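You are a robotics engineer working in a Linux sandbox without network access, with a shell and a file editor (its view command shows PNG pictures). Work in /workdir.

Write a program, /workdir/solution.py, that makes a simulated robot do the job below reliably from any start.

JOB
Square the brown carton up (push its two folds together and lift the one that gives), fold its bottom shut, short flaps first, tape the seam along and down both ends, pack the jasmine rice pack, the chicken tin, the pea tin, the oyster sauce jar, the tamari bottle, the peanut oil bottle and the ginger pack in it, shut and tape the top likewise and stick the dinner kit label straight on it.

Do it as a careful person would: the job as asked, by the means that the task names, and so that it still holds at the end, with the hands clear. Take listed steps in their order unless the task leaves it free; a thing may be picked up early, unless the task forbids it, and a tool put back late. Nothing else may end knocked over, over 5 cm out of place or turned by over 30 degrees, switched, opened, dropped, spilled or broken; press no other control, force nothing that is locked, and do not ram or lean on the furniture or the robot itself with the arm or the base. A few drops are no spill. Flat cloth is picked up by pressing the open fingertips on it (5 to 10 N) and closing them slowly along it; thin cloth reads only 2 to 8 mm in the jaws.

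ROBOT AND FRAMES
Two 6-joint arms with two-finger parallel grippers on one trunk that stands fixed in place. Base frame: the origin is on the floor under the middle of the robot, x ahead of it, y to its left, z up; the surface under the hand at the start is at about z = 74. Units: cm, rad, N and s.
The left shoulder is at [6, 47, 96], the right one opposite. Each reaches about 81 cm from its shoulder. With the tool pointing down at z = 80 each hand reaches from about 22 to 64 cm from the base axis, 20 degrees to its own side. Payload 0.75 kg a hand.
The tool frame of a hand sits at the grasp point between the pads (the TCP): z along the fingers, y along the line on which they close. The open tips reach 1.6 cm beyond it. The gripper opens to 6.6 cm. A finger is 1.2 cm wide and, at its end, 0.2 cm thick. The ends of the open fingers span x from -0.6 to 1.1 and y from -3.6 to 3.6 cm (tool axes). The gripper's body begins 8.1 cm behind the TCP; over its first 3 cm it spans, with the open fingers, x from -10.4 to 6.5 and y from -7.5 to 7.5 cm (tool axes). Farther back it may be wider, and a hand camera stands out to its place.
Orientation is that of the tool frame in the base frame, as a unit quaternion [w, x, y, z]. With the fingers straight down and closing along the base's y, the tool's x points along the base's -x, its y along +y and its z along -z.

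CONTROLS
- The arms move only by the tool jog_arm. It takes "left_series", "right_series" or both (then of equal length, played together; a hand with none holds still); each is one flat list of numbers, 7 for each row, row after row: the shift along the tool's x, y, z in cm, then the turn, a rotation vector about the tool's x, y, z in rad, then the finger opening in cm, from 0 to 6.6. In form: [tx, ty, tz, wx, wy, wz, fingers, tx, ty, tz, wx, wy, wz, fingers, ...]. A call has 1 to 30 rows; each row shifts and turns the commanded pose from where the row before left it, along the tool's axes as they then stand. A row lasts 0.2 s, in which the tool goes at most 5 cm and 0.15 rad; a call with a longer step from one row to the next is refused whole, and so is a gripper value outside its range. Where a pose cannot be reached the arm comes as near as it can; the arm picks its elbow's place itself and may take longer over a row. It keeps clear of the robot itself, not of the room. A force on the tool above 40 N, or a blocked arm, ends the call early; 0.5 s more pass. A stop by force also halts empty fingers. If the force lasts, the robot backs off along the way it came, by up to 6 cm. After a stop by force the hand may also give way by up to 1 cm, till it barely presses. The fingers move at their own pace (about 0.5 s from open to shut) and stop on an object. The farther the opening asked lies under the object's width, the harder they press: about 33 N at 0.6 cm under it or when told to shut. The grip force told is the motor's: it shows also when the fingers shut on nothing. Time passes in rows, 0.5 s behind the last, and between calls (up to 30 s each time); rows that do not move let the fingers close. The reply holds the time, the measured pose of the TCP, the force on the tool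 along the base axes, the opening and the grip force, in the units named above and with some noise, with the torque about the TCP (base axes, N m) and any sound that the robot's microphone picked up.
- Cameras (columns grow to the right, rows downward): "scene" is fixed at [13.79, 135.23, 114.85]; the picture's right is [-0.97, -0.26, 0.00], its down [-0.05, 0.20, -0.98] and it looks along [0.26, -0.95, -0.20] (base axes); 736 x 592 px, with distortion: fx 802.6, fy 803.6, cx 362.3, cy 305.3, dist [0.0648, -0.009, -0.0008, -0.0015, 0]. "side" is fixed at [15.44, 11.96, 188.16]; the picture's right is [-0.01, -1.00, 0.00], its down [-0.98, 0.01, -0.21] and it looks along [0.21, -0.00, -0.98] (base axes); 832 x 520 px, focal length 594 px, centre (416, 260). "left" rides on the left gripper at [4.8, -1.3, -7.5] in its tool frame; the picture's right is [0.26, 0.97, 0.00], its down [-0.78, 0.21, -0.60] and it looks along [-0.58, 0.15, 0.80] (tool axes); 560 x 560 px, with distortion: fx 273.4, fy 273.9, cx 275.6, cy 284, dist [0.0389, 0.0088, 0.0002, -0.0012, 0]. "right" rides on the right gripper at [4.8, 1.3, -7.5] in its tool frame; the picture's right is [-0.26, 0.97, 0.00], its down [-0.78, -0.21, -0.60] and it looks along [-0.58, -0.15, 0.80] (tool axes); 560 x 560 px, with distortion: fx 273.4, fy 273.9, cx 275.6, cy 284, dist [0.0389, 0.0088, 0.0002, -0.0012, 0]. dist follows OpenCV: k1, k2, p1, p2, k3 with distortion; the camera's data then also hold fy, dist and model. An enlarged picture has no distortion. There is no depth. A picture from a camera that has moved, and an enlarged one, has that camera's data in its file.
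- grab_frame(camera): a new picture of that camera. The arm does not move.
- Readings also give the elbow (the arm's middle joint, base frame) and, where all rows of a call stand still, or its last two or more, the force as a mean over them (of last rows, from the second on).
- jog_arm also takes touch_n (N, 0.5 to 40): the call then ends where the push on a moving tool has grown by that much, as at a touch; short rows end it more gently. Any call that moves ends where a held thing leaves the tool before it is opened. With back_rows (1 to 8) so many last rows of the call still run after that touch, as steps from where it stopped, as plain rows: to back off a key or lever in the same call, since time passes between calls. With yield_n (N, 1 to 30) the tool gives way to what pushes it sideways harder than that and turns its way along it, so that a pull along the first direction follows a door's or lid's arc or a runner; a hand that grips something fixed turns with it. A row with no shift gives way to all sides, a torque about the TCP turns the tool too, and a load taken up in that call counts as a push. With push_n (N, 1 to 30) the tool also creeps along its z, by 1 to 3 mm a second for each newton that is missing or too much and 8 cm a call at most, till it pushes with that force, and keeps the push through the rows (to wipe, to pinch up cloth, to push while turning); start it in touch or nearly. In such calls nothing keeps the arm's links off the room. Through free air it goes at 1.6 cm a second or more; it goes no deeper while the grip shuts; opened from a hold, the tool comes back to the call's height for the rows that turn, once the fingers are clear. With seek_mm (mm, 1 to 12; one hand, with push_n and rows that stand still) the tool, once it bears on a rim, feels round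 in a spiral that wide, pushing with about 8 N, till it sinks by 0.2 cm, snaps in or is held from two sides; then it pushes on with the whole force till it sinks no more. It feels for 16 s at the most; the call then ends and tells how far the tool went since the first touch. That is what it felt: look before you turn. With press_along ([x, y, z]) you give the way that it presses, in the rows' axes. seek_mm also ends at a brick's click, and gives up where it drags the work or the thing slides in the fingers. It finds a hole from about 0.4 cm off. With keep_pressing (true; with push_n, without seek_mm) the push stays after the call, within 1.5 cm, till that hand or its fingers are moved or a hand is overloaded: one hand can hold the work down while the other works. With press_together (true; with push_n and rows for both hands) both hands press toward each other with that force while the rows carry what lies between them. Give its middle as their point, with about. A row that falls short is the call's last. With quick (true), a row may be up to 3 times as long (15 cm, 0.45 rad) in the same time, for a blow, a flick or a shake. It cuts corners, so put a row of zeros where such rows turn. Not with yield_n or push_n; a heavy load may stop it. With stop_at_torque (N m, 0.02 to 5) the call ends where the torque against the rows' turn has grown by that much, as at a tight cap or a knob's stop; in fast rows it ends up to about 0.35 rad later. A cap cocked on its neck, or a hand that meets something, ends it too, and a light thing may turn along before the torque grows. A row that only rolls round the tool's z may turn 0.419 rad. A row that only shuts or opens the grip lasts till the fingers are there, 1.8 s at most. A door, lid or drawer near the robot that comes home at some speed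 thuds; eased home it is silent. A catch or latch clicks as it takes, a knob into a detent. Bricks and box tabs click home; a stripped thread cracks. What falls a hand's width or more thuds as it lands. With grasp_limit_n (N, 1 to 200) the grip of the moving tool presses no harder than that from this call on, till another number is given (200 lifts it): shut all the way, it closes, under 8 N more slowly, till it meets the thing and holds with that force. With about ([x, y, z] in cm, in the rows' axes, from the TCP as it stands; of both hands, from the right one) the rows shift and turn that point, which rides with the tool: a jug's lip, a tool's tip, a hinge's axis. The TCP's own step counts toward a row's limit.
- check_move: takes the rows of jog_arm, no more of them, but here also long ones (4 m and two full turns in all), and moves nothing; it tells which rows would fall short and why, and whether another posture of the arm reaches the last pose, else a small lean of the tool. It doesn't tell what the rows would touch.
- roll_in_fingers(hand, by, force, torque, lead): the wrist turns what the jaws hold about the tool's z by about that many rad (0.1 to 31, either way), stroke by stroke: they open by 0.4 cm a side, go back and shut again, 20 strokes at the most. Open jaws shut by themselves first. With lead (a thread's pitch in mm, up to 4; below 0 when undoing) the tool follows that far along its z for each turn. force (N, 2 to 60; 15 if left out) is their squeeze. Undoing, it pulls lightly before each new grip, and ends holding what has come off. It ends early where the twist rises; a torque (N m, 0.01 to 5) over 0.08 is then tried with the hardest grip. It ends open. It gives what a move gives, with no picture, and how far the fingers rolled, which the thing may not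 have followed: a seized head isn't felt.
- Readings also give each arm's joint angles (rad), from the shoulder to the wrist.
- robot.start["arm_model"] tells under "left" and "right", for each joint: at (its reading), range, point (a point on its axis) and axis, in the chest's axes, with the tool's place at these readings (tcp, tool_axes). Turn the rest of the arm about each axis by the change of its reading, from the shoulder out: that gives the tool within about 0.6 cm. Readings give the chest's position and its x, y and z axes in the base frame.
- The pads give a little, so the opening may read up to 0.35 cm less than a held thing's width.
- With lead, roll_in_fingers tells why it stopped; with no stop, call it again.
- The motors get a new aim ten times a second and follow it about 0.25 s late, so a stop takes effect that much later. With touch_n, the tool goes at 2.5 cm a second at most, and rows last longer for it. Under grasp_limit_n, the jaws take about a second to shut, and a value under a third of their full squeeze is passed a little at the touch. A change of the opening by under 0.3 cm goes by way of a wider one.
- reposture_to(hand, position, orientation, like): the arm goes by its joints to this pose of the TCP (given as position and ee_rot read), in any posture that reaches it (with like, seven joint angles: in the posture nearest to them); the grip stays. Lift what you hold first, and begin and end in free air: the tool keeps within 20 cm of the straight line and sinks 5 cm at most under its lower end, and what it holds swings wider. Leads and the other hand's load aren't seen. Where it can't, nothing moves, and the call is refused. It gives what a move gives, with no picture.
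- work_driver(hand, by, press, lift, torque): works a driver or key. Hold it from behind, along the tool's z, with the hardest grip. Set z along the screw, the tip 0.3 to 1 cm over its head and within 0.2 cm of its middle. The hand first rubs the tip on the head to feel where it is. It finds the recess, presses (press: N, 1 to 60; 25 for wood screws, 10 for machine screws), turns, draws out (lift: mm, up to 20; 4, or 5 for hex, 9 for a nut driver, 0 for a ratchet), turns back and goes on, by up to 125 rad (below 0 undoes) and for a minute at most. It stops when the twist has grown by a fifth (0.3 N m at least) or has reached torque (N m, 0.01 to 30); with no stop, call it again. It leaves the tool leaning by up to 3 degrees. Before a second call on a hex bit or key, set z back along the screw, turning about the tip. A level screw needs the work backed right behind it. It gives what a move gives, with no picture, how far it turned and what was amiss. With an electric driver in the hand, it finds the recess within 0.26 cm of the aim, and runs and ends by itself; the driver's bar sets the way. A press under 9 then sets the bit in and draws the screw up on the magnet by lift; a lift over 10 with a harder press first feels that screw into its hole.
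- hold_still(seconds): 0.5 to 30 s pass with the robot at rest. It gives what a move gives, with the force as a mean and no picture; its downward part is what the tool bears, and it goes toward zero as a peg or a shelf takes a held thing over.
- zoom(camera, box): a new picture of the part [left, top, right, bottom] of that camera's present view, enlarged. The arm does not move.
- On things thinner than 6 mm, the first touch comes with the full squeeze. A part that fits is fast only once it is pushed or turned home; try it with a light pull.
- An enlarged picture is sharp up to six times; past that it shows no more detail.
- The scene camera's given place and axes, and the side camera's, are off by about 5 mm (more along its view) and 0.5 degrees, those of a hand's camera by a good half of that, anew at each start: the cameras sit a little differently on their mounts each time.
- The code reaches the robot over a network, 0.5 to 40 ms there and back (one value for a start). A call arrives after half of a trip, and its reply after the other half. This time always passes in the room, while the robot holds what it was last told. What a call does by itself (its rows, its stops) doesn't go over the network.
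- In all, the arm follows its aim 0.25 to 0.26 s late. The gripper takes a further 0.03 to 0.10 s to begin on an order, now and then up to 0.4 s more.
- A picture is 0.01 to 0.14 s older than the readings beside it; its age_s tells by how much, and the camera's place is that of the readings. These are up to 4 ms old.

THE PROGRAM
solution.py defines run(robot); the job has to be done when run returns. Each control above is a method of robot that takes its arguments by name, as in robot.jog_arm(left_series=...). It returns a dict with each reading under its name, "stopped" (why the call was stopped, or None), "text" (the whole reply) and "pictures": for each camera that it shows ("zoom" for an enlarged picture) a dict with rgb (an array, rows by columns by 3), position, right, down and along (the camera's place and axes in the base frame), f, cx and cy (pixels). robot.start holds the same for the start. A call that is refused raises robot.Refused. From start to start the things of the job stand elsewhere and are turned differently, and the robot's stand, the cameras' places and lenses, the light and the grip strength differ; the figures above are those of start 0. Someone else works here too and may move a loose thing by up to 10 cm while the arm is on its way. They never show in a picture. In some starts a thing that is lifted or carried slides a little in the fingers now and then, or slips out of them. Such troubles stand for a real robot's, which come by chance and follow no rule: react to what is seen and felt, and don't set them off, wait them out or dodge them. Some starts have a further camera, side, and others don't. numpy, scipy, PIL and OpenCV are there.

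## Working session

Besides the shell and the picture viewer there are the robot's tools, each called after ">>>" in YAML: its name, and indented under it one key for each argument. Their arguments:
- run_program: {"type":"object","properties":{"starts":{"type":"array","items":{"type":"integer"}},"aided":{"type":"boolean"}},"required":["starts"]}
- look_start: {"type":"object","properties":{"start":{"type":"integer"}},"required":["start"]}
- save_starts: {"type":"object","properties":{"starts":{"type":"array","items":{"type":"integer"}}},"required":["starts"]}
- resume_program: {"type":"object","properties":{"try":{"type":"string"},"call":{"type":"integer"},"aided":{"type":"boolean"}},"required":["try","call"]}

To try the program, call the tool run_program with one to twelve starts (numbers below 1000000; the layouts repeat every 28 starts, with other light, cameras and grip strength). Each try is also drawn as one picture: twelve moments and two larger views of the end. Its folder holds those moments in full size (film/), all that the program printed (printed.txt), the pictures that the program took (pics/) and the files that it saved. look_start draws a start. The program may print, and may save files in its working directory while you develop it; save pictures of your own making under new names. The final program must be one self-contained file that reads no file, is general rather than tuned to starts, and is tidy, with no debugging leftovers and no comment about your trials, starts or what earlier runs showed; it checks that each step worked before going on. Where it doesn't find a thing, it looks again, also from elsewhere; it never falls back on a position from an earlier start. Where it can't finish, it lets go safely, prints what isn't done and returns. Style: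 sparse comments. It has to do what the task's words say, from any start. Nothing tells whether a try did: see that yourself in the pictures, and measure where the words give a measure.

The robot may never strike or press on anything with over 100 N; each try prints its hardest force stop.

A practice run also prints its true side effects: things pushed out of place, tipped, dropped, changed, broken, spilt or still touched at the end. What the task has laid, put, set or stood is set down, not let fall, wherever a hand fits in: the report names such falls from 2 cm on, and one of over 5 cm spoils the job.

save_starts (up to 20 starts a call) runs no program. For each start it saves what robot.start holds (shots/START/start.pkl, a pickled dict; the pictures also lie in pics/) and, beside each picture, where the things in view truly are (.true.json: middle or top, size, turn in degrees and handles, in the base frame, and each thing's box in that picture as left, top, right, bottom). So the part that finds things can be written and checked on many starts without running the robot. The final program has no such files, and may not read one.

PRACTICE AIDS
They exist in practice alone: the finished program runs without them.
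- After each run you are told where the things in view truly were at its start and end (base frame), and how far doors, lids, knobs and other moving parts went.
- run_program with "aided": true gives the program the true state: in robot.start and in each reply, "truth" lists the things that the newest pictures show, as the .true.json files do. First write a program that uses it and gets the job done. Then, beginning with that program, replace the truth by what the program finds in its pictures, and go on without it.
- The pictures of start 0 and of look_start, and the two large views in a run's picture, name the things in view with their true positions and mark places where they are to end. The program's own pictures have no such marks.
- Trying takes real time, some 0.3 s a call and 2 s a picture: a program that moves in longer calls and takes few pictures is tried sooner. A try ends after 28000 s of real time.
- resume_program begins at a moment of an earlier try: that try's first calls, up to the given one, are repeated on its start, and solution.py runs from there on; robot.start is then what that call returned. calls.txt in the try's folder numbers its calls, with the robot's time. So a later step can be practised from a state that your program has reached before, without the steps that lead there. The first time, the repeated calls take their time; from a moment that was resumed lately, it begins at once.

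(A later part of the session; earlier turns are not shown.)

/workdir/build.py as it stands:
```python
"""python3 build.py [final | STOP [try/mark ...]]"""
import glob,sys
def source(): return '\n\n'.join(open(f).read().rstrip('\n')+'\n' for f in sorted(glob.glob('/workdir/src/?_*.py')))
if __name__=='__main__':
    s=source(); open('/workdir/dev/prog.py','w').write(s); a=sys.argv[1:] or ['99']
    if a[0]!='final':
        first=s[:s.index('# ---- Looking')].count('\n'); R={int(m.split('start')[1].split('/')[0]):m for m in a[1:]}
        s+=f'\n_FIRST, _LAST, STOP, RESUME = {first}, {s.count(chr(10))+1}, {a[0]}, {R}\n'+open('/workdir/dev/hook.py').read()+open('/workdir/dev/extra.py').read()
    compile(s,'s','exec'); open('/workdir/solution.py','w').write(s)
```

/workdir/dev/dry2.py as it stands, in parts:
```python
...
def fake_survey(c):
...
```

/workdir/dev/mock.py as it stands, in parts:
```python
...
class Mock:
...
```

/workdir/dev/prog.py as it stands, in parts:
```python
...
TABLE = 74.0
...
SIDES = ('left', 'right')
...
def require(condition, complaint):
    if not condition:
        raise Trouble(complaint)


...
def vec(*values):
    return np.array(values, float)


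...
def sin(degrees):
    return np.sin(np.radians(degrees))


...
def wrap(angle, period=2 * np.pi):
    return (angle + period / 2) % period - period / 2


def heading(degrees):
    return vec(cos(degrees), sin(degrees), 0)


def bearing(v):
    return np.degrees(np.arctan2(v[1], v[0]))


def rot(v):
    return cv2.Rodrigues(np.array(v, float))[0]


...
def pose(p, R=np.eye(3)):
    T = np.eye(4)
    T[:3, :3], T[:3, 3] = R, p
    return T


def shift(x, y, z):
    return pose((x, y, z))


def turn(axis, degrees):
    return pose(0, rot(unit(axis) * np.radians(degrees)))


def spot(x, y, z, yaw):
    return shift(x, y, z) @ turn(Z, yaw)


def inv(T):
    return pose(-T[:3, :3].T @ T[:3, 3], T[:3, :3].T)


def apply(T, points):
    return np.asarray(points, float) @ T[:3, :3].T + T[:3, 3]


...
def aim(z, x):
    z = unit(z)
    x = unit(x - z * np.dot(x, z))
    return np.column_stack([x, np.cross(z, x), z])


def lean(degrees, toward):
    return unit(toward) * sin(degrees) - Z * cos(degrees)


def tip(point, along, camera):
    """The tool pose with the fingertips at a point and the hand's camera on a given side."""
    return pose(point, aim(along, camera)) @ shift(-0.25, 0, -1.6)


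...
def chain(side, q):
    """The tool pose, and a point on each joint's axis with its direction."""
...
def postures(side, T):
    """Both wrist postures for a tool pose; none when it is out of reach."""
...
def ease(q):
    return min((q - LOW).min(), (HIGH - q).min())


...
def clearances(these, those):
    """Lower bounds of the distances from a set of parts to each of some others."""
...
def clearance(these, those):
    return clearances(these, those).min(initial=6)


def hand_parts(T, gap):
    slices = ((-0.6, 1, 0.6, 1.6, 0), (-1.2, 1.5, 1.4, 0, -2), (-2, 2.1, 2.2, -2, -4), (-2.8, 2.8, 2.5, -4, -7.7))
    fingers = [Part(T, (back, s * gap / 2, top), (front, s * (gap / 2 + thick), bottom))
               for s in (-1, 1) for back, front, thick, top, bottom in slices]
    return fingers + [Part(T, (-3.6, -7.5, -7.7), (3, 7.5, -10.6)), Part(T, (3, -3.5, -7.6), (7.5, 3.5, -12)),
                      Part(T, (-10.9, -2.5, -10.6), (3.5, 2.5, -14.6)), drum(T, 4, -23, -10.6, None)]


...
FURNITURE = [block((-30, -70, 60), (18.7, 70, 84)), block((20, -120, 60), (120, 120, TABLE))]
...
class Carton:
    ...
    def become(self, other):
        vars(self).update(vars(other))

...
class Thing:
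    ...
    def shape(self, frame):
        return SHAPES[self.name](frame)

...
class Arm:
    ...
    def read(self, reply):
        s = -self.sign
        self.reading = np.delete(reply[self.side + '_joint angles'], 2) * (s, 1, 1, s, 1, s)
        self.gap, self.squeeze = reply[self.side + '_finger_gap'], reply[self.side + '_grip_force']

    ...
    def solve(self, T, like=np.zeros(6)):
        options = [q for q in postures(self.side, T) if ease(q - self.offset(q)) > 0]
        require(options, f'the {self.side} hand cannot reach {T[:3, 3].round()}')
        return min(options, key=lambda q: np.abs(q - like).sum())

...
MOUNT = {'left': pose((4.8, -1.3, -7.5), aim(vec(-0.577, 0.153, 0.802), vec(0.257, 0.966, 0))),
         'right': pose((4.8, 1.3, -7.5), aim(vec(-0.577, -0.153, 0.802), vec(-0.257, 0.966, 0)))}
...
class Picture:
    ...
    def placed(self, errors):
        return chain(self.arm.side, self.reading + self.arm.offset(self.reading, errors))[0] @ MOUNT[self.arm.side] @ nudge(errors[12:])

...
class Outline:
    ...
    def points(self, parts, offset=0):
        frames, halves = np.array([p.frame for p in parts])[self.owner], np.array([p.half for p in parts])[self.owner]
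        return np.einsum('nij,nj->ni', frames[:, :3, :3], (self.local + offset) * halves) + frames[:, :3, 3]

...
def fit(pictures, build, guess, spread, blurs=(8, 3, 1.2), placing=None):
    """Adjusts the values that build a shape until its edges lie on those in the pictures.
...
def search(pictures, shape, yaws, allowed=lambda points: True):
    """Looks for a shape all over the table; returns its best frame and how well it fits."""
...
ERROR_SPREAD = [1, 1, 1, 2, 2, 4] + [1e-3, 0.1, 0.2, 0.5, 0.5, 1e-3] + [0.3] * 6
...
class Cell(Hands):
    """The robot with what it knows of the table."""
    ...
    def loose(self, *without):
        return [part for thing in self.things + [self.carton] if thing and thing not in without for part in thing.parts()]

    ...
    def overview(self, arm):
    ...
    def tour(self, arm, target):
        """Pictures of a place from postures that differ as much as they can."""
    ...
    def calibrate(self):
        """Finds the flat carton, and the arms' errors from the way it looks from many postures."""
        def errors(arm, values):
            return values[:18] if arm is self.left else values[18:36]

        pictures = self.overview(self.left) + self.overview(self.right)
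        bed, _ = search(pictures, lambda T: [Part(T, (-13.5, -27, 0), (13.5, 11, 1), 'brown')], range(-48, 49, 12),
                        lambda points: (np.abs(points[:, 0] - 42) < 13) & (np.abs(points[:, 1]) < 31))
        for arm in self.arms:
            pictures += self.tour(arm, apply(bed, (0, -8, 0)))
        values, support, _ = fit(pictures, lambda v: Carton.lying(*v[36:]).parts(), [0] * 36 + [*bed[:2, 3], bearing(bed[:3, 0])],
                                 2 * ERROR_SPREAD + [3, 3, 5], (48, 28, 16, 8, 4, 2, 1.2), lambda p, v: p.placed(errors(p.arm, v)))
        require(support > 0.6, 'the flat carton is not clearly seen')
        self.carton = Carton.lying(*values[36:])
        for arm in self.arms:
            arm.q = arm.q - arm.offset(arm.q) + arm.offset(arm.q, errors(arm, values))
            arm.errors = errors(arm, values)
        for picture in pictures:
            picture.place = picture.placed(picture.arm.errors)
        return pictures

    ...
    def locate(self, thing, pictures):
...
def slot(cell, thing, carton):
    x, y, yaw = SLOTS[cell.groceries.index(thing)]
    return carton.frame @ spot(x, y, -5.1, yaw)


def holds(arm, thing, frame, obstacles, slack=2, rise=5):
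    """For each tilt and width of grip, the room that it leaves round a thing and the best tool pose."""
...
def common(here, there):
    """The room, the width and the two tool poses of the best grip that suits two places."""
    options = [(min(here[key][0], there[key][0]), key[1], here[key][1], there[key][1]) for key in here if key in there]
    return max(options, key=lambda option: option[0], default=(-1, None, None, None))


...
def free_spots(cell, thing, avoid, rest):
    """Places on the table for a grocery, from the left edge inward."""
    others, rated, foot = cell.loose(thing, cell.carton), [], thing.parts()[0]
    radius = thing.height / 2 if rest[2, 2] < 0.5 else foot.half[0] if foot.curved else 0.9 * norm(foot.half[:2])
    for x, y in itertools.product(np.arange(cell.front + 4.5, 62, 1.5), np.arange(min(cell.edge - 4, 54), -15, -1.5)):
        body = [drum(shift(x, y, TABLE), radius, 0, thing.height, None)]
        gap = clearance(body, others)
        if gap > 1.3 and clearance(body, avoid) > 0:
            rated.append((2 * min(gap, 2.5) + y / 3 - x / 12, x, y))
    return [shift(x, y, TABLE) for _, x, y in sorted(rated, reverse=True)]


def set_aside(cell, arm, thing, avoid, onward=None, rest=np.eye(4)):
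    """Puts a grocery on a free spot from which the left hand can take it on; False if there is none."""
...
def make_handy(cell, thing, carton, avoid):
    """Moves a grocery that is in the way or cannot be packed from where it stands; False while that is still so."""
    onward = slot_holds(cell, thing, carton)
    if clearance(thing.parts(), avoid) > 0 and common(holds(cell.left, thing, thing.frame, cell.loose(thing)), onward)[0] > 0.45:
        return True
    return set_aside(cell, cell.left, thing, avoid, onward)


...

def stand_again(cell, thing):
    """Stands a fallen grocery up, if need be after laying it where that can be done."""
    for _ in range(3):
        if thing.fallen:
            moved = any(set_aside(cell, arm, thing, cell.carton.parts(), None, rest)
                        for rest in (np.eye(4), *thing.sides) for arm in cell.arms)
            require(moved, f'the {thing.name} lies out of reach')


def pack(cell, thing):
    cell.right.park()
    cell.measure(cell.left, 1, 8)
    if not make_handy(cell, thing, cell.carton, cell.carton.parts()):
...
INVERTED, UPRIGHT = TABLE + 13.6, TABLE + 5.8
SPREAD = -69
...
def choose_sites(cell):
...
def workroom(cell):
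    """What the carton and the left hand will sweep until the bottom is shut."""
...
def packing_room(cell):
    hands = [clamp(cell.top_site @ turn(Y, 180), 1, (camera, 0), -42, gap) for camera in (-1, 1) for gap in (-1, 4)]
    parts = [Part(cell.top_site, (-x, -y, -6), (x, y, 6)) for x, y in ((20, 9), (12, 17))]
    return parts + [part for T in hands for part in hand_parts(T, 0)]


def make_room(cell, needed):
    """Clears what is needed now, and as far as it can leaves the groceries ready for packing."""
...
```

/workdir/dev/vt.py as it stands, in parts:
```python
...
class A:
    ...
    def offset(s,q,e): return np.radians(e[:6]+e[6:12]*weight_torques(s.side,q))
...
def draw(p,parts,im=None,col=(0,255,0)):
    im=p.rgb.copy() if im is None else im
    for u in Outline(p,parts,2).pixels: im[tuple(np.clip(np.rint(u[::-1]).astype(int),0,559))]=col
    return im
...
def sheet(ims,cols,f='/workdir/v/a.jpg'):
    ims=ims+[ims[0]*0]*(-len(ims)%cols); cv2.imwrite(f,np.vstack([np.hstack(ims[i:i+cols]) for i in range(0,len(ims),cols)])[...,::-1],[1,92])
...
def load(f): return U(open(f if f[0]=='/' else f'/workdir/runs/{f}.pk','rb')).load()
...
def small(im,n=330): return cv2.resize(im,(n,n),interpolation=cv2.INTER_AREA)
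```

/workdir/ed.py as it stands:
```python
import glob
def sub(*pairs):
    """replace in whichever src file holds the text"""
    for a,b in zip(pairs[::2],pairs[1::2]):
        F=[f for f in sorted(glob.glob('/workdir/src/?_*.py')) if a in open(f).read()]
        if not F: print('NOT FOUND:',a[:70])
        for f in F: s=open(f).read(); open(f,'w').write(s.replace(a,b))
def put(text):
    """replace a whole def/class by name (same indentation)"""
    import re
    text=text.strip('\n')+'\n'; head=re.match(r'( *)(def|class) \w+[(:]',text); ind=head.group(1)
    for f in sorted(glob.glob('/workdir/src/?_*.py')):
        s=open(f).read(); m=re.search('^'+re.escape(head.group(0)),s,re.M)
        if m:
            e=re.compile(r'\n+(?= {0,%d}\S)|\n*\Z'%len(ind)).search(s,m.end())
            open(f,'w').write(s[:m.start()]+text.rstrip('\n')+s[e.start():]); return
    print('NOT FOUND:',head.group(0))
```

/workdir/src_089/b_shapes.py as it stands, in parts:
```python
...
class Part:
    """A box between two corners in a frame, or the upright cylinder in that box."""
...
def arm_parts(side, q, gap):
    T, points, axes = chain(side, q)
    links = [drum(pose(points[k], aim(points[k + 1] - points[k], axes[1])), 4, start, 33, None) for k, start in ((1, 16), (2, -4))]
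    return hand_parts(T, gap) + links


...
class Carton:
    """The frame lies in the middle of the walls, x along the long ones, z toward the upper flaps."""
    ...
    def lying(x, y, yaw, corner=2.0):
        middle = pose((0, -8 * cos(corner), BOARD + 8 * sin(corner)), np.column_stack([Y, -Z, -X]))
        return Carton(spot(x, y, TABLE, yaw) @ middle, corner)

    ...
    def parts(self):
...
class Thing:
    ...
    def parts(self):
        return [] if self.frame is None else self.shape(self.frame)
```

View /workdir/v/b.jpg

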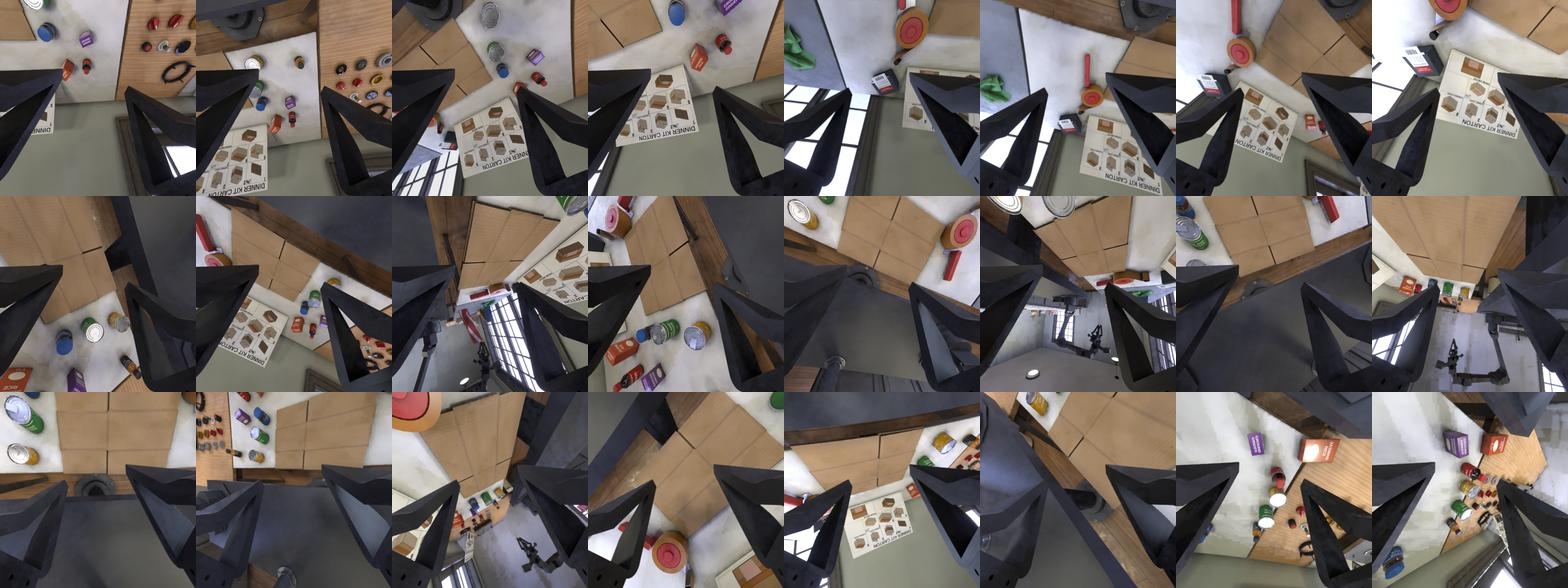

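```bash
cd /workdir && sed -n '150,$p' src/b_shapes.py; cat >> dev/vt.py <<'EOF'
import json
def rawpics(run):
    arms={k:A(k) for k in SIDES}; P=[]
    home={s:min(postures(s,tip((34,42*(1 if s=='left' else -1),106),lean(15,X),-X)),key=lambda q:np.abs(q).sum()) for s in SIDES}
    for f in sorted(glob.glob(f'/workdir/runs/{run}/pics/*.png')):
        n,k=f.split('/')[-1][:-4].split('_')
        if n=='000': continue
        d=json.load(open(f[:-3]+'json')); d['rgb']=cv2.imread(f)[...,::-1]
        T=pose(d['position'],aim(vec(*d['along']),vec(*d['right'])))@inv(MOUNT[k])
        arms[k].reading=postures(k,T)[0]; o=SIDES[k=='left']; p=Picture(d,arms[k],arm_parts(o,home[o],6.6)); p.n=n; yield p
EOF
cat > dev/t131.py <<'EOF'
from vt import *
P=list(itertools.islice(rawpics('089_start131'),66))
E=lambda arm,v: v[:18] if arm.side=='left' else v[18:36]
for k in range(3):
    pictures=P[22*k:22*k+22]; t=time.time()
    bed,ql=search(pictures[:8], lambda T: [Part(T, (-13.5, -27, 0), (13.5, 11, 1), 'brown')], range(-48, 49, 12), lambda points: (np.abs(points[:, 0] - 42) < 13) & (np.abs(points[:, 1]) < 31))
    v,s,n=fit(pictures, lambda v: Carton.lying(*v[36:]).parts(), [0] * 36 + [*bed[:2, 3], bearing(bed[:3, 0])], 2 * ERROR_SPREAD + [3, 3, 5], (48, 28, 16, 8, 4, 2, 1.2), lambda p, v: p.placed(E(p.arm, v)))
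    print(bed[:2,3],bearing(bed[:3,0]),ql,'->',v[36:],s,n,v[:6],v[18:24],time.time()-t)
    if k==0: sheet([small(draw(p,Carton.lying(*v[36:]).parts()),260) for p in pictures[2:3]+pictures[5:7]+pictures[8:]],6)
EOF
cd dev; python3 t131.py
```

```text
            parts.append(Part(self.wall(k), (-t, -w, -h), (t, w, h), 'brown'))
            for frame in (self.flap(k, self.upper[k]), self.flap(k, self.lower, -1)):
                parts.append(Part(frame, (-t, 0.3 - w, 0), (t, w - 0.3, 7.97), 'brown'))
        return parts

    def outline(self):
        points = np.array([part.frame[:3, 3] for part in self.parts()])
        return points.mean(0) + 1.4 * (points - points.mean(0))


def pack_shape(length, width, height, colour):
    return lambda T: [Part(T, (-length / 2, -width / 2, 0), (length / 2, width / 2, height), colour)]


def round_shape(*bands):
    """Bands of (radius, top, colour) from the foot up."""
    bottoms = [0] + [top for _, top, _ in bands]
    return lambda T: [drum(T, radius, bottom, top, colour) for bottom, (radius, top, colour) in zip(bottoms, bands)]


def gun_shape(T):
    roll = T @ shift(4.15, 1.1, 0)
    return [drum(roll, 5.25, 0.5, 5.2, 'amber'), drum(roll, 3.6, 5.2, 5.3, 'red'),
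            Part(T, (-15.35, -2.7, 1.6), (-2, -0.7, 4.2), 'red'), drum(T @ shift(14.1, -5, 0), 1.25, 0.3, 5.5, 'black')]


def tape_shape(T):
    """The tape on the gun, from the roll to the roller."""
    roller = T @ spot(14.1, -5, 0, -12)
    return [drum(T @ shift(4.15, 1.1, 0), 5.25, 0.5, 5.3, 'tape'), drum(roller, 1.3, 0.5, 5.3, 'tape'),
            Part(roller, (-9, -1.3, 0.5), (0, 0, 5.3), 'tape')]


def label_shape(T):
    return [Part(T, (-5.7, -3.8, -0.02), (2.5, 3.8, 0.02), 'white'), Part(T, (2.5, -3.8, -0.02), (5.7, 3.8, 0.02), 'red')]


def feeder_shape(T):
    return label_shape(T @ shift(0, 0, 7.5)) + [Part(T, (-2.3, -5.9, 0), (8.6, 5.9, 7.2), 'black')]


SHAPES = {
    'jasmine rice pack': pack_shape(5.6, 4, 8.8, 'rust'),
    'chicken tin': round_shape((2.7, 5.75, 'yellow'), (2.7, 6, 'metal')),
    'pea tin': round_shape((2.7, 7.15, 'green'), (2.7, 7.4, 'metal')),
    'oyster sauce jar': round_shape((2.3, 3.8, 'blue'), (2.1, 5.1, 'sauce'), (2, 6.6, 'blue')),
    'tamari bottle': round_shape((2, 4.9, 'red'), (1.9, 6, 'sauce'), (1, 7.4, 'sauce'), (1.1, 9, 'red')),
    'peanut oil bottle': round_shape((1.8, 4.3, 'black'), (1.7, 5.3, 'amber'), (1, 6.4, 'amber'), (1.1, 8, 'black')),
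    'ginger pack': pack_shape(4.4, 3, 6, 'purple'),
    'tape gun': gun_shape,
    'label feeder': feeder_shape}


class Thing:
    """Something loose, with its frame under its foot."""

    def __init__(self, name):
        self.name, self.frame, self.lost = name, None, False
        parts = self.shape(np.eye(4))
        self.height, self.head = parts[-1].frame[2, 3] + parts[-1].half[2], 2 * parts[-1].half[:2]
        self.round, self.bite = all(part.curved for part in parts), 1.9 if len(parts) < 3 else 1.45
        self.yaws = [0] if self.round else range(0, 180, 30) if len(parts) == 1 else range(0, 360, 15)
        self.fallen_yaws = range(-110, 70 if len(parts) < 3 else 250, 20)
        self.sides = [shift(self.height / 2, 0, parts[0].half[k]) @ turn(Y, -90) @ turn(Z, 90 * k) for k in range(2 - self.round)]

    @property
    def fallen(self):
        return self.frame is not None and self.frame[2, 2] < 0.5

    def shape(self, frame):
        return SHAPES[self.name](frame)

    def parts(self):
        return [] if self.frame is None else self.shape(self.frame)
[39.6   2.69] 1.1920967692612752 0.23832769255900632 -> [38.71  3.67 -0.52] 0.7749376860787139 1706 [ 0.73 -0.18  0.01 -0.51  1.03  2.19] [ 2.46  0.52 -0.46 -4.63 -1.39 -2.03] 4.54704475402832
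[39.61  2.64] 1.2681735085222925 0.2383054154675837 -> [38.75  3.82 -0.48] 0.780555133580401 1657 [ 0.84 -0.4   0.3  -0.5   1.04  2.23] [ 2.61  0.7  -0.98 -4.71 -1.36 -1.85] 4.706830263137817
[39.72  2.74] 1.5125605035309904 0.23840041331465292 -> [38.92  3.5  -0.7 ] 0.791510670606402 1757 [ 0.75  0.11  0.06 -0.54  1.1   2.24] [ 2.28  0.4  -0.26 -4.69 -1.42 -1.86] 5.073782682418823
```

```bash
cd /workdir/dev && cat > t131.py <<'EOF'
from vt import *
run=sys.argv[1]; sign=int(sys.argv[2])
pictures=list(itertools.islice(rawpics(run),22))
E=lambda arm,v: v[:18] if arm.side=='left' else v[18:36]
bed,ql=search(pictures[:8], lambda T: [Part(T, (-13.5, -27, 0), (13.5, 11, 1), 'brown')], range(-48, 49, 12), lambda points: (np.abs(points[:, 0] - 42) < 13) & (np.abs(points[:, 1]) < 31))
g=vec(*bed[:2, 3], bearing(bed[:3, 0]))
A_=np.zeros((3,3));b_=0
for p in pictures[8:]:
    T=chain(p.arm.side,p.reading)[0]@pose(MOUNT[p.arm.side][:3,3]); d=(T[:3,:3]@rot(-.25*Y))[:,2]; M=np.eye(3)-np.outer(d,d); A_+=M; b_=b_+M@T[:3,3]
print('online target',np.linalg.solve(A_,b_),'offline',apply(bed,(0,-8,0)))
for d in ((1,0,0),(0,1,0),(0,0,2),(3,0,0),(0,3,0),(0,0,6)):
    d=sign*vec(*d)
    v,s,n=fit(pictures, lambda v: Carton.lying(*v[36:]).parts(), [0] * 36 + [*g+d], 2 * ERROR_SPREAD + [3, 3, 5], (48, 28, 16, 8, 4, 2, 1.2), lambda p, v: p.placed(E(p.arm, v)))
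    print(d,'->',v[36:],round(s,2),n,v[18:24])
EOF
python3 t131.py 089_start131 1 > /tmp/a & sleep 1; python3 t131.py 089_start131 -1; wait; cat /tmp/a
```

```text
online target [30.75 -1.11 73.48] offline [39.77 -5.3  74.  ]
[-1. -0. -0.] -> [38.71  3.68 -0.52] 0.78 1706 [ 2.47  0.51 -0.45 -4.63 -1.38 -2.04]
[-0. -1. -0.] -> [38.72  3.67 -0.52] 0.77 1705 [ 2.46  0.55 -0.46 -4.63 -1.38 -2.04]
[-0. -0. -2.] -> [38.73  3.67 -0.53] 0.77 1706 [ 2.45  0.52 -0.44 -4.63 -1.38 -2.05]
[-3. -0. -0.] -> [38.71  3.69 -0.51] 0.77 1706 [ 2.47  0.54 -0.43 -4.63 -1.38 -2.05]
[-0. -3. -0.] -> [38.72  3.67 -0.51] 0.78 1706 [ 2.46  0.52 -0.46 -4.63 -1.39 -2.03]
[-0. -0. -6.] -> [38.72  3.68 -0.52] 0.77 1706 [ 2.46  0.55 -0.47 -4.63 -1.38 -2.03]
online target [30.75 -1.11 73.48] offline [39.77 -5.3  74.  ]
[1. 0. 0.] -> [38.72  3.68 -0.52] 0.77 1706 [ 2.46  0.54 -0.46 -4.63 -1.38 -2.03]
[0. 1. 0.] -> [38.71  3.68 -0.52] 0.78 1706 [ 2.46  0.54 -0.45 -4.63 -1.38 -2.02]
[0. 0. 2.] -> [38.71  3.67 -0.51] 0.78 1705 [ 2.47  0.52 -0.45 -4.63 -1.39 -2.03]
[3. 0. 0.] -> [38.72  3.67 -0.52] 0.78 1705 [ 2.45  0.52 -0.44 -4.63 -1.39 -2.03]
[0. 3. 0.] -> [38.72  3.67 -0.52] 0.77 1706 [ 2.45  0.51 -0.43 -4.63 -1.39 -2.04]
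[0. 0. 6.] -> [38.71  3.67 -0.52] 0.78 1705 [ 2.46  0.52 -0.45 -4.63 -1.38 -2.02]
```

```bash
cd /workdir/dev && cat > t132.py <<'EOF'
from vt import *
import layouts
S=lambda P: search(P, lambda T: [Part(T, (-13.5, -27, 0), (13.5, 11, 1), 'brown')], range(-48, 49, 12), lambda points: (np.abs(points[:, 0] - 42) < 13) & (np.abs(points[:, 1]) < 31))
rng=np.random.default_rng(1)
for run in sys.argv[1:]:
    run=run.split('/')[-1]
    pictures=list(itertools.islice(rawpics(run),22))
    t=layouts.load(int(run.split('start')[1])%28)['brown carton']; true=spot(*t['centre'][:2],74,t['yaw']+90)
    err=lambda b:'(%.0f %.0f %.0f)'%(*(apply(b,(0,-8,0))-apply(true,(0,-8,0)))[:2],wrap(bearing(b[:3,0])-bearing(true[:3,0]),360))
    A_=np.zeros((3,3));b_=0
    for p in pictures[8:]:
        T=chain(p.arm.side,p.reading)[0]@pose(MOUNT[p.arm.side][:3,3]); d=(T[:3,:3]@rot(-.25*Y))[:,2]; M=np.eye(3)-np.outer(d,d); A_+=M; b_=b_+M@T[:3,3]
    o=[run,'on',np.round((np.linalg.solve(A_,b_)-apply(true,(0,-8,0)))[:2]),'8:',err(S(pictures[:8])[0]),'22:',err(S(pictures)[0])]
    for k in range(5*('131' in run)):
        e={s:rng.normal(0,.4,18) for s in SIDES}
        for p in pictures: p.place=p.placed(e[p.arm.side]*([1]*6+[0]*6+[1]*6))
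        o+=['|',err(S(pictures[:8])[0]),err(S(pictures)[0])]
    print(*o,flush=True)
EOF
python3 t132.py ../runs/082_* > /tmp/a & sleep 1; python3 t132.py ../runs/089_*; wait; cat /tmp/a
```

```text
089_start124 on [ 3. -3.] 8: (3 -3 3) 22: (3 -2 6)
089_start125 on [0. 1.] 8: (0 2 -2) 22: (1 0 -4)
089_start126 on [-2. -0.] 8: (-2 0 1) 22: (-1 -2 -1)
089_start127 on [-3.  0.] 8: (-3 1 -2) 22: (-0 -0 -3)
089_start128 on [0. 1.] 8: (0 1 3) 22: (0 1 2)
089_start129 on [ 1. -2.] 8: (1 -2 0) 22: (1 -0 -2)
089_start130 on [ 1. -1.] 8: (2 -1 2) 22: (-0 1 2)
089_start131 on [-8.  4.] 8: (1 -1 2) 22: (-4 -2 21) | (-5 8 53) (-3 0 -4) | (-7 2 52) (-1 1 3) | (-2 1 -13) (-4 1 30) | (2 1 2) (-0 0 1) | (1 -0 3) (1 3 -3)
089_start132 on [-1. -1.] 8: (-1 -0 -0) 22: (-0 1 0)
089_start133 on [-0. -2.] 8: (-0 -2 1) 22: (0 1 -4)
089_start134 on [ 0. -1.] 8: (0 -1 5) 22: (1 -0 -1)
089_start135 on [-2. -1.] 8: (-2 -1 0) 22: (-1 4 -4)
082_start84 on [1. 1.] 8: (1 1 4) 22: (0 1 -2)
082_start85 on [-1.  2.] 8: (-1 2 2) 22: (-0 -1 -0)
082_start86 on [ 1. -2.] 8: (1 -2 -1) 22: (1 0 1)
082_start87 on [-0. -2.] 8: (-0 -2 4) 22: (1 -2 -2)
082_start88 on [-1. -1.] 8: (-0 -1 -0) 22: (0 -2 1)
082_start89 on [-2.  1.] 8: (-2 1 1) 22: (-0 -0 2)
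082_start90 on [-1. -2.] 8: (-1 -2 2) 22: (-0 -2 3)
082_start91 on [ 2. -1.] 8: (2 -1 -1) 22: (1 -0 -1)
082_start92 on [-2.  2.] 8: (-2 2 2) 22: (1 1 1)
082_start93 on [ 2. -2.] 8: (0 -2 3) 22: (2 -3 -4)
082_start94 on [-2. -1.] 8: (-2 -1 -1) 22: (-0 -0 3)
082_start95 on [ 0. -1.] 8: (0 -0 -0) 22: (-0 -1 -1)
```

```bash
cd /workdir && python3 - <<'EOF'
from ed import *
sub("""        pictures = self.overview(self.left) + self.overview(self.right)
        bed, _ = search(pictures, lambda T: [Part(T, (-13.5, -27, 0), (13.5, 11, 1), 'brown')], range(-48, 49, 12),
                        lambda points: (np.abs(points[:, 0] - 42) < 13) & (np.abs(points[:, 1]) < 31))
        for arm in self.arms:
            pictures += self.tour(arm, apply(bed, (0, -8, 0)))
        values, support, _ = fit(pictures, lambda v: Carton.lying(*v[36:]).parts(), [0] * 36 + [*bed[:2, 3], bearing(bed[:3, 0])],
                                 2 * ERROR_SPREAD + [3, 3, 5], (48, 28, 16, 8, 4, 2, 1.2), lambda p, v: p.placed(errors(p.arm, v)))
""","""        def guess(yaw):
            return search(pictures, lambda T: [Part(T, (-13.5, -27, 0), (13.5, 11, 1), 'brown')], (yaw - 12, yaw, yaw + 12),
                          lambda points: (np.abs(points[:, 0] - 42) < 13) & (np.abs(points[:, 1]) < 31))

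        def fitted(bed):
            return fit(pictures, lambda v: Carton.lying(*v[36:]).parts(), [0] * 36 + [*bed[:2, 3], bearing(bed[:3, 0])],
                       2 * ERROR_SPREAD + [3, 3, 5], (48, 28, 16, 8, 4, 2, 1.2), lambda p, v: p.placed(errors(p.arm, v)))

        pictures = self.overview(self.left) + self.overview(self.right)
        beds, ratings = zip(*map(guess, (-36, 0, 36)))
        for arm in self.arms:
            pictures += self.tour(arm, apply(beds[np.argmax(ratings)], (0, -8, 0)))
        values, support, _ = max(map(fitted, beds), key=lambda result: result[1])
""")
EOF
cd dev; cat > t133.py <<'EOF'
from vt import *
import layouts
F=[]; _f=prog.fit
def f(*a,**k):
    r=_f(*a,**k); len(r[0])>30 and F.append(round(r[1],2)); return r
prog.fit=f
class C:
    calibrate=Cell.calibrate
for run in sys.argv[1:]:
    run=run.split('/')[-1]; P=list(itertools.islice(rawpics(run),22)); c=C(); c.left,c.right=c.arms=P[0].arm,P[4].arm; tg=[]
    for a in c.arms: a.q=np.zeros(6); a.offset=lambda q,e=np.zeros(18),a=a: A.offset(a,q,e)
    c.overview=lambda a:[p for p in P[:8] if p.arm is a]; c.tour=lambda a,t:tg.append(t) or [p for p in P[8:] if p.arm is a]
    t=layouts.load(int(run.split('start')[1])%28)['brown carton']; true=spot(*t['centre'][:2],74,t['yaw']+90); F.clear()
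    c.calibrate(); print(run,(tg[0]-apply(true,(0,-8,0))).round()[:2],np.array(F),(c.carton.bed-true)[:2,3],round(bearing(c.carton.bed[:3,0])-bearing(true[:3,0]),1),flush=True)
EOF
python3 t133.py ../runs/089_* > /tmp/a 2>&1 & sleep 1
cat > t134.py <<'EOF'
from vt import *
from mock import Mock
P=list(rawpics('089_start133'))[-2:]
c=Cell(Mock(21)); d=pickle.load(open('/workdir/data/lay21.pkl','rb')); c.edge,c.front=d['edge'],d['front']; print(c.edge,c.front)
for th in c.things: th.frame=d[th.name]
for th,(x,y,a) in zip(c.groceries,((25,52,0),(40.6,50.7,0),(49.8,50.5,0),(66,30.8,0),(33.9,47.6,0),(58.8,50.2,0),(28.4,39,33))): th.frame=spot(x,y,74,a)
c.carton=Carton(spot(37,-1,UPRIGHT,-34),90,[SPREAD]*4,90); r=c.groceries[0]
print(c.locate(r,P),r.frame,r.parts()[0].frame[:3,3]); pickle.dump(r.frame,open('/tmp/rf.pk','wb'))
for F in (r.frame,r.frame@shift(0,0,8.8)@turn(X,180)):
    print({k:round(v[0],2) for k,v in holds(c.left,r,F,c.loose(r)).items()})
    for tilt, azimuth in itertools.product(range(40, 90, 8), range(0, 360, 90)):
        T = F @ turn(Z, azimuth) @ tip((0.8 * sin(tilt), 0, r.height - r.bite), lean(tilt, X), -X)
        if T[2,2]<-.3: q=postures('left',T)[0]; print(tilt,azimuth,T[:3,3],q,round(ease(q),2),clearances(hand_parts(T,6.6),FURNITURE))
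EOF
python3 t134.py; wait; cat /tmp/a
```

```text
54.5 21.5
True [[ 0.94  0.   -0.34 25.5 ]
 [ 0.34  0.    0.94 51.23]
 [ 0.   -1.    0.   76.  ]
 [ 0.    0.    0.    1.  ]] [24.02 55.37 76.  ]
{}
40 90 [22.71 59.03 76.32] [ 1.16  0.57  2.31 -0.64  1.07 -0.2 ] 0.49 [-5.49  0.79  6.    6.  ]
48 90 [22.76 58.91 76.43] [ 1.11  0.47  2.38 -0.64  0.95 -0.25] 0.42 [-4.26  0.84  6.    6.  ]
56 90 [22.81 58.76 76.52] [ 1.04  0.38  2.45 -0.62  0.82 -0.33] 0.35 [-3.58  0.86  6.    6.  ]
64 90 [22.87 58.6  76.61] [ 0.96  0.3   2.51 -0.59  0.7  -0.43] 0.29 [-3.27  0.91  5.64  6.  ]
72 90 [22.93 58.41 76.68] [ 0.86  0.23  2.57 -0.52  0.57 -0.58] 0.23 [-2.92  0.98  5.1   6.  ]
80 90 [23.   58.22 76.74] [ 0.74  0.17  2.61 -0.37  0.45 -0.83] 0.19 [-2.54  1.06  4.67  6.  ]
88 90 [23.08 58.01 76.79] [ 0.61  0.14  2.65 -0.09  0.37 -1.22] 0.15 [-2.11  1.17  4.36  6.  ]
{(64, np.float64(5.6)): np.float64(-0.75), (72, np.float64(5.6)): np.float64(0.21), (80, np.float64(5.6)): np.float64(0.22), (88, np.float64(5.6)): np.float64(-0.1)}
40 270 [25.33 51.71 76.32] [-0.38  0.54  2.41  0.75  1.01  0.17] 0.39 [0.9  0.79 5.69 6.  ]
48 270 [25.28 51.83 76.43] [-0.32  0.44  2.47  0.75  0.89  0.23] 0.33 [0.53 0.84 5.21 6.  ]
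56 270 [25.23 51.98 76.52] [-0.24  0.35  2.53  0.74  0.76  0.32] 0.27 [0.33 0.86 4.78 6.  ]
64 270 [25.17 52.14 76.61] [-0.14  0.27  2.58  0.71  0.64  0.44] 0.22 [0.18 0.91 4.43 6.  ]
72 270 [25.11 52.33 76.68] [-0.02  0.2   2.62  0.62  0.52  0.63] 0.18 [0.11 0.98 4.29 6.  ]
80 270 [25.04 52.52 76.74] [0.11 0.15 2.65 0.44 0.41 0.93] 0.15 [0.16 1.06 4.29 6.  ]
88 270 [24.96 52.73 76.79] [0.26 0.13 2.67 0.1  0.35 1.39] 0.13 [-0.09  1.17  4.29  6.  ]
089_start124 [ 3. -2.] [0.08 0.88 0.88] [-0.77  0.78] 0.5
089_start125 [0. 2.] [0.16 0.89 0.89] [ 0.39 -0.25] -0.0
089_start126 [-2.  0.] [0.95 0.95 0.1 ] [0.21 0.41] 0.7
089_start127 [-3.  1.] [0.98 0.98 0.98] [ 0.25 -0.37] -0.6
089_start128 [0. 1.] [0.77 0.77 0.77] [-0.71 -0.09] -0.6
089_start129 [ 1. -2.] [0.96 0.96 0.96] [0.16 0.03] -0.1
089_start130 [ 2. -1.] [0.9  0.9  0.11] [ 0.17 -0.07] -0.4
089_start131 [ 1. -1.] [0.77 0.77 0.77] [-0.09  0.47] 0.5
089_start132 [-1. -0.] [0.98 0.98 0.98] [-0.43 -0.13] -0.3
089_start133 [-0. -2.] [0.35 0.95 0.95] [0.1  0.41] 0.5
089_start134 [ 0. -1.] [0.36 0.95 0.95] [-0.26  0.01] -0.1
089_start135 [-2. -1.] [0.07 0.96 0.95] [ 0.99 -0.34] -0.5
```

```bash
cd /workdir/dev && ls; cat stubs.py; cat > falls.py <<'EOF'
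src=open('/workdir/dev/dry2.py').read().split('for k in map(int')[0]
exec(src)
import copy
Arm.row=_row
for k in map(int,[a for a in sys.argv[1:] if a[0]!='-']):
    m=Mock(k); m.k=k; c=Cell(m); t0=time.time(); rng=np.random.default_rng(k); n=[0]
    def pick_(cell,arm,thing,there):
        room,w,T,end=common(holds(arm,thing,thing.frame,cell.loose(thing)),there); thing.frame=end@inv(T)@thing.frame; n[0]+=1
    prog.pick=pick_; prog.place=lambda *a:0; Arm.park=lambda a:0
    fake_survey(c); choose_sites(c)
    try:
        make_room(c,workroom(c)); c.carton.become(Carton(c.bottom_site,90,[90]*4)); make_room(c,packing_room(c))
    except Trouble as e: print(k,'FAIL',e); continue
    c.carton.become(Carton(c.top_site,90,[SPREAD]*4,90)); o=f'{k}: moves {n[0]} '
    for i,th in enumerate(c.groceries):
        if not make_handy(c,th,c.carton,c.carton.parts()): o+=' UNHANDY'
        keep=[t.frame for t in c.things]
        for _ in range(30):
            yaw=rng.uniform(th.fallen_yaws[0]-10,th.fallen_yaws[-1]+10); F=spot(*th.frame[:3,3]+rng.choice((-1,1))*th.height/2*heading(yaw)+rng.normal(0,1,3)*(1,1,0),yaw)@th.sides[-1]
            if clearance(th.shape(F),c.loose(th))>0: break
        th.frame=F; p=th.parts()[0].frame[:2,3]
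        if p[0]<c.front: o+=' OFF'
        else:
            try: stand_again(c,th); o+=' +' if not th.fallen else ' lies'
            except Trouble:
                r=lambda ob:max([v[0] for v in holds(c.left,th,th.frame,ob).values()],default=-1)
                o+=f' [X{i} {p.round()} y{yaw:.0f} {r([]):.1f} {r(c.loose(th)):.1f}]'
        for t,F in zip(c.things,keep): t.frame=F
        th.frame=slot(c,th,c.carton)
    print(o,f'cpu {time.time()-t0:.0f}',flush=True)
EOF
timeout 150 python3 falls.py 0 2 4 6 8 10 12 14 > /tmp/a 2>&1 & sleep 1; timeout 150 python3 falls.py 21 16 18 20 22 24 26 1; wait; cat /tmp/a
```

```text
__pycache__
a1.py
a2.py
a3.py
a4.py
a5.py
a6.py
bot0.py
c1.py
c2.py
c3.py
c4.py
cal.pkl
calib.pkl
calposes.py
camera.py
devutil.py
dry.py
dry2.py
ends.py
extra.py
extra0.py
extra_clean.py
f.sh
fl.py
fw.py
g1.py
g2.py
g3.py
g4.py
g5.py
g6.py
g7.py
gp.py
gt.py
gy.py
hook.py
k1.py
k2.py
k3.py
kin.py
layouts.py
lf.py
mock.py
motion.py
op.py
p1.py
p2.py
p3.py
prog.py
pry.py
q1.py
q2.py
q3.py
q4.py
q5.py
q6.py
q7.py
q8.py
r1.py
room.py
s1.py
s2.py
s3.py
s4.py
smoke.py
stubs.py
t1.py
t10.py
t11.py
t12.py
t13.py
t131.py
t132.py
t133.py
t134.py
t14.py
t15.py
t16.py
t2.py
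t3.py
t4.py
t5.py
t6.py
t7.py
t9.py
to1.py
tp.py
tq.py
tq2.py
truecam.py
ts.py
vt.py
yw.py
_t=Arm.travel
def _tr(a,end):
    try: _t(a,end)
    except Trouble:
        O=a.hands.obstacles(a); print('travel',a.q,end,len(O))
        for q in a.track([a.q,end])[::3]+[end]: c=clearances(a.parts(q),O); print('  ',chain(a.side,q)[0][:3,3],{int(j):round(float(c[j]),1) for j in np.flatnonzero(c<2)})
        raise
Arm.travel=_tr
_n=Hands.note
def _note(c,r): c.heard+='rip rip'; return _n(c,r)
Hands.note=_note
if '-r' in sys.argv:
    _p=prog.place
    def _pl(a,T,r): t=a.held; _p(a,T,r); print('placed',a.side,t.name,t.frame[:2,3])
    prog.place=_pl
    _f=prog.free_spots
    def _fs(c,t,*a):
        r=_f(c,t,*a); h=holds(c.left,t,t.frame,c.loose(t)); print('  spots',t.name,len(r),'here %.1f'%common(h,h)[0],[f[:2,3].tolist() for f in r[:5]]); return r
    prog.free_spots=_fs
_k=[0]
def _ts(c): _k[0]+=1; c.look(c.right,apply(c.carton.top,[(11,0,-2),(11,1,-2)])); c.look(c.left,apply(c.carton.top,[(-11,0,-2),(-11,1,-2)])); return [1,1,_k[0]%2==0]
prog.tape_shares=_ts
prog.refine=lambda p,s,f,*a:(f,1)
_fi=Arm.fingers
Arm.fingers=lambda a,g:_fi(a,g or .3)
Cell.flaps_down=lambda c,*a:(_k2.__setitem__(0,_k2[0]+1),_k2[0]%2==0)[1]
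_k2=[0]
prog.likeness=lambda *a:[1]
_ot=Stroke.onto_top; Stroke.onto_top=lambda s:(_ot(s),True)[1]
_rg=prog.return_gun
def _rg2(c):
    a=c.right; r=a.room([a.goal,*gun_way(c.gun_rest)[::-1]],a.q)
    if r<=0: print('ret room %.2f'%r)
    _rg(c)
prog.return_gun=_rg2
```

```bash
cd /workdir/dev && sed -i 's/^import copy/import faulthandler; "-d" in sys.argv and faulthandler.dump_traceback_later(8,repeat=True)/' falls.py && timeout 26 python3 falls.py -d 21 2>&1 | grep -v numpy | cut -c1-90 | head -50; sed -n 1,40p ../src/a_kin.py; ps aux --sort=-%cpu | head -4 | cut -c1-150
```

```text
Timeout (0:00:08)!
Thread 0x00007f3e676e6780 (most recent call first):
  File "/workdir/dev/prog.py", line 79 in pose
  File "/workdir/dev/prog.py", line 193 in __init__
  File "/workdir/dev/prog.py", line 268 in hand_parts
  File "/workdir/dev/prog.py", line 1190 in holds
  File "/workdir/dev/prog.py", line 1284 in set_aside
  File "/workdir/dev/prog.py", line 1310 in <genexpr>
  File "/workdir/dev/prog.py", line 1310 in stand_again
  File "/workdir/dev/falls.py", line 24 in <module>
Timeout (0:00:08)!
Thread 0x00007f3e676e6780 (most recent call first):
  File "/workdir/dev/prog.py", line 252 in clearances
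  File "/workdir/dev/prog.py", line 263 in clearance
  File "/workdir/dev/prog.py", line 1190 in holds
  File "/workdir/dev/prog.py", line 1284 in set_aside
  File "/workdir/dev/prog.py", line 1310 in <genexpr>
  File "/workdir/dev/prog.py", line 1310 in stand_again
  File "/workdir/dev/falls.py", line 24 in <module>
Timeout (0:00:08)!
Thread 0x00007f3e676e6780 (most recent call first):
  File "/workdir/dev/prog.py", line ??? in stretch
  <invalid frame>
"""Sets up a carton, packs a dinner kit in it, tapes it shut and labels it."""
import contextlib
import itertools

import cv2
import numpy as np
from scipy.spatial.transform import Rotation

X, Y, Z = np.eye(3)
TABLE = 74.0
OPEN = 6.6
SIDES = ('left', 'right')


class Trouble(Exception):
    """A step did not work."""


class Slip(Trouble):
    """A held thing has left the fingers."""


def require(condition, complaint):
    if not condition:
        raise Trouble(complaint)


def tries(count, complaint):
    yield from range(count)
    raise Trouble(complaint)


# ---- Geometry ----

def vec(*values):
    return np.array(values, float)


def norm(v):
    return np.linalg.norm(v, axis=-1)
USER       PID %CPU %MEM    VSZ   RSS TTY      STAT START   TIME COMMAND
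root     22674  0.7  0.0      0     0 ?        I    10:08   0:27 [kdamond.0]
root         1  0.4  0.3  69540 15764 ?        S<Ll Dec22   6:28 /process_api --firecracker-init --addr 0.0.0.0:2024 --max-ws-buffer-size 32768 --bloc
```

```bash
cd /workdir/dev && cat > /tmp/ins <<'EOF'
_fs2=prog.free_spots
prog.free_spots=lambda c,t,*a:_fs2(c,t,*a)[::17 if t.fallen else 1]
EOF
sed -i '/^Arm.row=_row/r /tmp/ins' falls.py; timeout 100 python3 falls.py 0 2 4 6 8 10 12 14 > /tmp/a 2>&1 & sleep 1; timeout 100 python3 falls.py 21 16 18 20 22 24 26 1; wait; cat /tmp/a
```

```text
21: moves 4  OFF + + [X3 [68. 33.] y223 -0.2 -0.2] + + + cpu 26
16: moves 8  + + + OFF [X4 [23. 21.] y19 -1.0 -1.0] + + cpu 18
18: moves 5  [X0 [24. 42.] y-48 -1.0 -1.0] + + + + + lies cpu 30
20: moves 4  [X0 [25. 54.] y-70 -1.0 -1.0] + + + + + [X6 [23. 26.] y-67 -1.0 -1.0] cpu 12
0: moves 5  + + + + + + + cpu 23
2: moves 4  + + + + + [X5 [49. 34.] y159 1.0 -0.1] + cpu 12
4: moves 3  + + + + + + + cpu 17
6: moves 4  + + + + + + + cpu 15
8: moves 4  + + + [X3 [31. 36.] y98 1.5 -0.9] + + + cpu 10
10: moves 4  + + + + + + + cpu 13
```

```bash
cd /workdir && python3 - <<'EOF'
from ed import *
put('''def stand_again(cell, thing):
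    """Stands a fallen grocery up, if need be after laying it where that can be done; a pack or tin is taken by either end."""
    def moved(rest, arm, frame):
        thing.frame = frame
        return set_aside(cell, arm, thing, cell.carton.parts(), None, rest)

    for _ in range(3):
        if thing.fallen:
            ends = [thing.frame @ shift(0, 0, thing.height) @ turn(X, 180)] * thing.symmetric + [thing.frame]
            options = itertools.product((np.eye(4), *thing.sides), cell.arms, ends[::-1])
            require(any(itertools.starmap(moved, options)), f'the {thing.name} lies out of reach')
''')
sub("""ends = [thing.frame @ shift(0, 0, thing.height) @ turn(X, 180)] * thing.symmetric + [thing.frame]""","""ends = [thing.frame] + [thing.frame @ shift(0, 0, thing.height) @ turn(X, 180)] * thing.symmetric""")
sub("cell.arms, ends[::-1])","cell.arms, ends)")
sub("""        self.round, self.bite = all(part.curved for part in parts), 1.9 if len(parts) < 3 else 1.45
""","""        self.round, self.symmetric = all(part.curved for part in parts), len(parts) < 3
        self.bite = 1.9 if self.symmetric else 1.45
""")
sub("70 if len(parts) < 3 else 250","70 if self.symmetric else 250")
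sub("rated.append((2 * min(gap, 2.5) + y / 3 - x / 12, x, y))","rated.append((2 * min(gap, 2.5) + y / 3 - x / 12 + 1.5 * min(x - cell.front, 9), x, y))")
sub('"""Places on the table for a grocery, from the left edge inward."""','"""Places on the table for a grocery, from the left edge inward and rather not at the front edge."""')
EOF
cd dev; timeout 150 python3 falls.py 21 16 2 8 0 > /tmp/a 2>&1 & sleep 1; timeout 150 python3 falls.py 18 20 22 24 26; wait; cat /tmp/a
```

```text
18: moves 5  lies + + + + + + cpu 29
20: moves 4  + + + + + + [X6 [23. 26.] y-67 0.4 -1.0] cpu 12
22: moves 5  + + + + + + + cpu 25
24: moves 5  + + + [X3 [66. 35.] y-100 0.7 -0.4] + + + cpu 29
26: moves 4  + + + + + + + cpu 17
21: moves 4  + + + + + + + cpu 18
16: moves 8  + + + + + + + cpu 23
2: moves 4  + + + + + [X5 [49. 34.] y159 1.0 -0.1] + cpu 13
8: moves 4  + + + + + + + cpu 9
0: moves 5  + + + + + [X5 [63. 53.] y200 -1.0 -1.0] + cpu 20
```

```bash
cd /workdir && python3 - <<'EOF'
from ed import *
sub("""        return set_aside(cell, arm, thing, cell.carton.parts(), None, rest)

    for _ in range(3):
""","""        return set_aside(cell, arm, thing, cell.carton.parts(), holds(cell.left, thing, shift(55, 45, TABLE), []), rest)

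    for _ in range(3):
""")
EOF
cd dev; python3 -c "
from vt import *
from mock import Mock
c=Cell(Mock(1))
for t in c.groceries:
    t.frame=spot(40,30,74,0)@t.sides[0]; print(t.name,{(k[0],float(k[1])):round(float(v[0]),1) for k,v in holds(c.left,t,shift(55,45,TABLE),[]).items() if k[0] in (0,32,40,48,56,64)})
"; timeout 100 python3 falls.py 18 3 5 > /tmp/a 2>&1 & sleep 1; timeout 100 python3 falls.py 7 9 11; wait; cat /tmp/a
```

```text
jasmine rice pack {(0, 4.0): 2.0, (0, 5.6): 1.4, (32, 4.0): -0.1, (32, 5.6): 1.2, (40, 5.6): 1.2, (48, 4.0): -0.1, (48, 5.6): 1.2, (56, 4.0): -0.8, (56, 5.6): 1.1, (64, 5.6): 1.1}
chicken tin {(0, 5.4): 1.8, (32, 5.4): 1.6, (40, 5.4): 1.5, (48, 5.4): 1.5, (56, 5.4): 1.4, (64, 5.4): 1.4}
pea tin {(0, 5.4): 1.8, (32, 5.4): 1.6, (40, 5.4): 1.5, (48, 5.4): 1.5, (56, 5.4): 1.4, (64, 5.4): 1.4}
oyster sauce jar {(0, 4.0): 2.0, (32, 4.0): 1.8, (40, 4.0): 1.7, (48, 4.0): 1.7, (56, 4.0): 1.6, (64, 4.0): 1.6}
tamari bottle {(0, 2.2): 2.0, (32, 2.2): 1.8, (40, 2.2): 1.7, (48, 2.2): 1.7, (56, 2.2): 1.6, (64, 2.2): 1.6}
peanut oil bottle {(0, 2.2): 2.0, (32, 2.2): 1.8, (40, 2.2): 1.7, (48, 2.2): 1.7, (56, 2.2): 1.6, (64, 2.2): 1.6}
ginger pack {(0, 3.0): 2.0, (0, 4.4): 1.9, (32, 3.0): -0.9, (32, 4.4): 1.7, (40, 4.4): 1.7, (48, 3.0): -0.5, (48, 4.4): 1.6, (56, 3.0): -0.9, (56, 4.4): 1.6, (64, 4.4): 1.6}
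7: moves 6  [X0 [33. 34.] y37 1.1 -0.4] + + [X3 [50. 26.] y210 1.5 -0.1] + + + cpu 28
9: moves 5  + + + + + + + cpu 18
11: moves 2  + + + + + [X5 [61. 18.] y169 -1.0 -1.0] + cpu 9
18: moves 5  + + + + + + + cpu 24
3: moves 7  + + + [X3 [62. 45.] y146 0.9 -0.4] + [X5 [58. 39.] y-7 0.5 -0.2] + cpu 19
5: moves 5  + [X1 [65. 36.] y42 0.6 -0.0] + + + + + cpu 13
```

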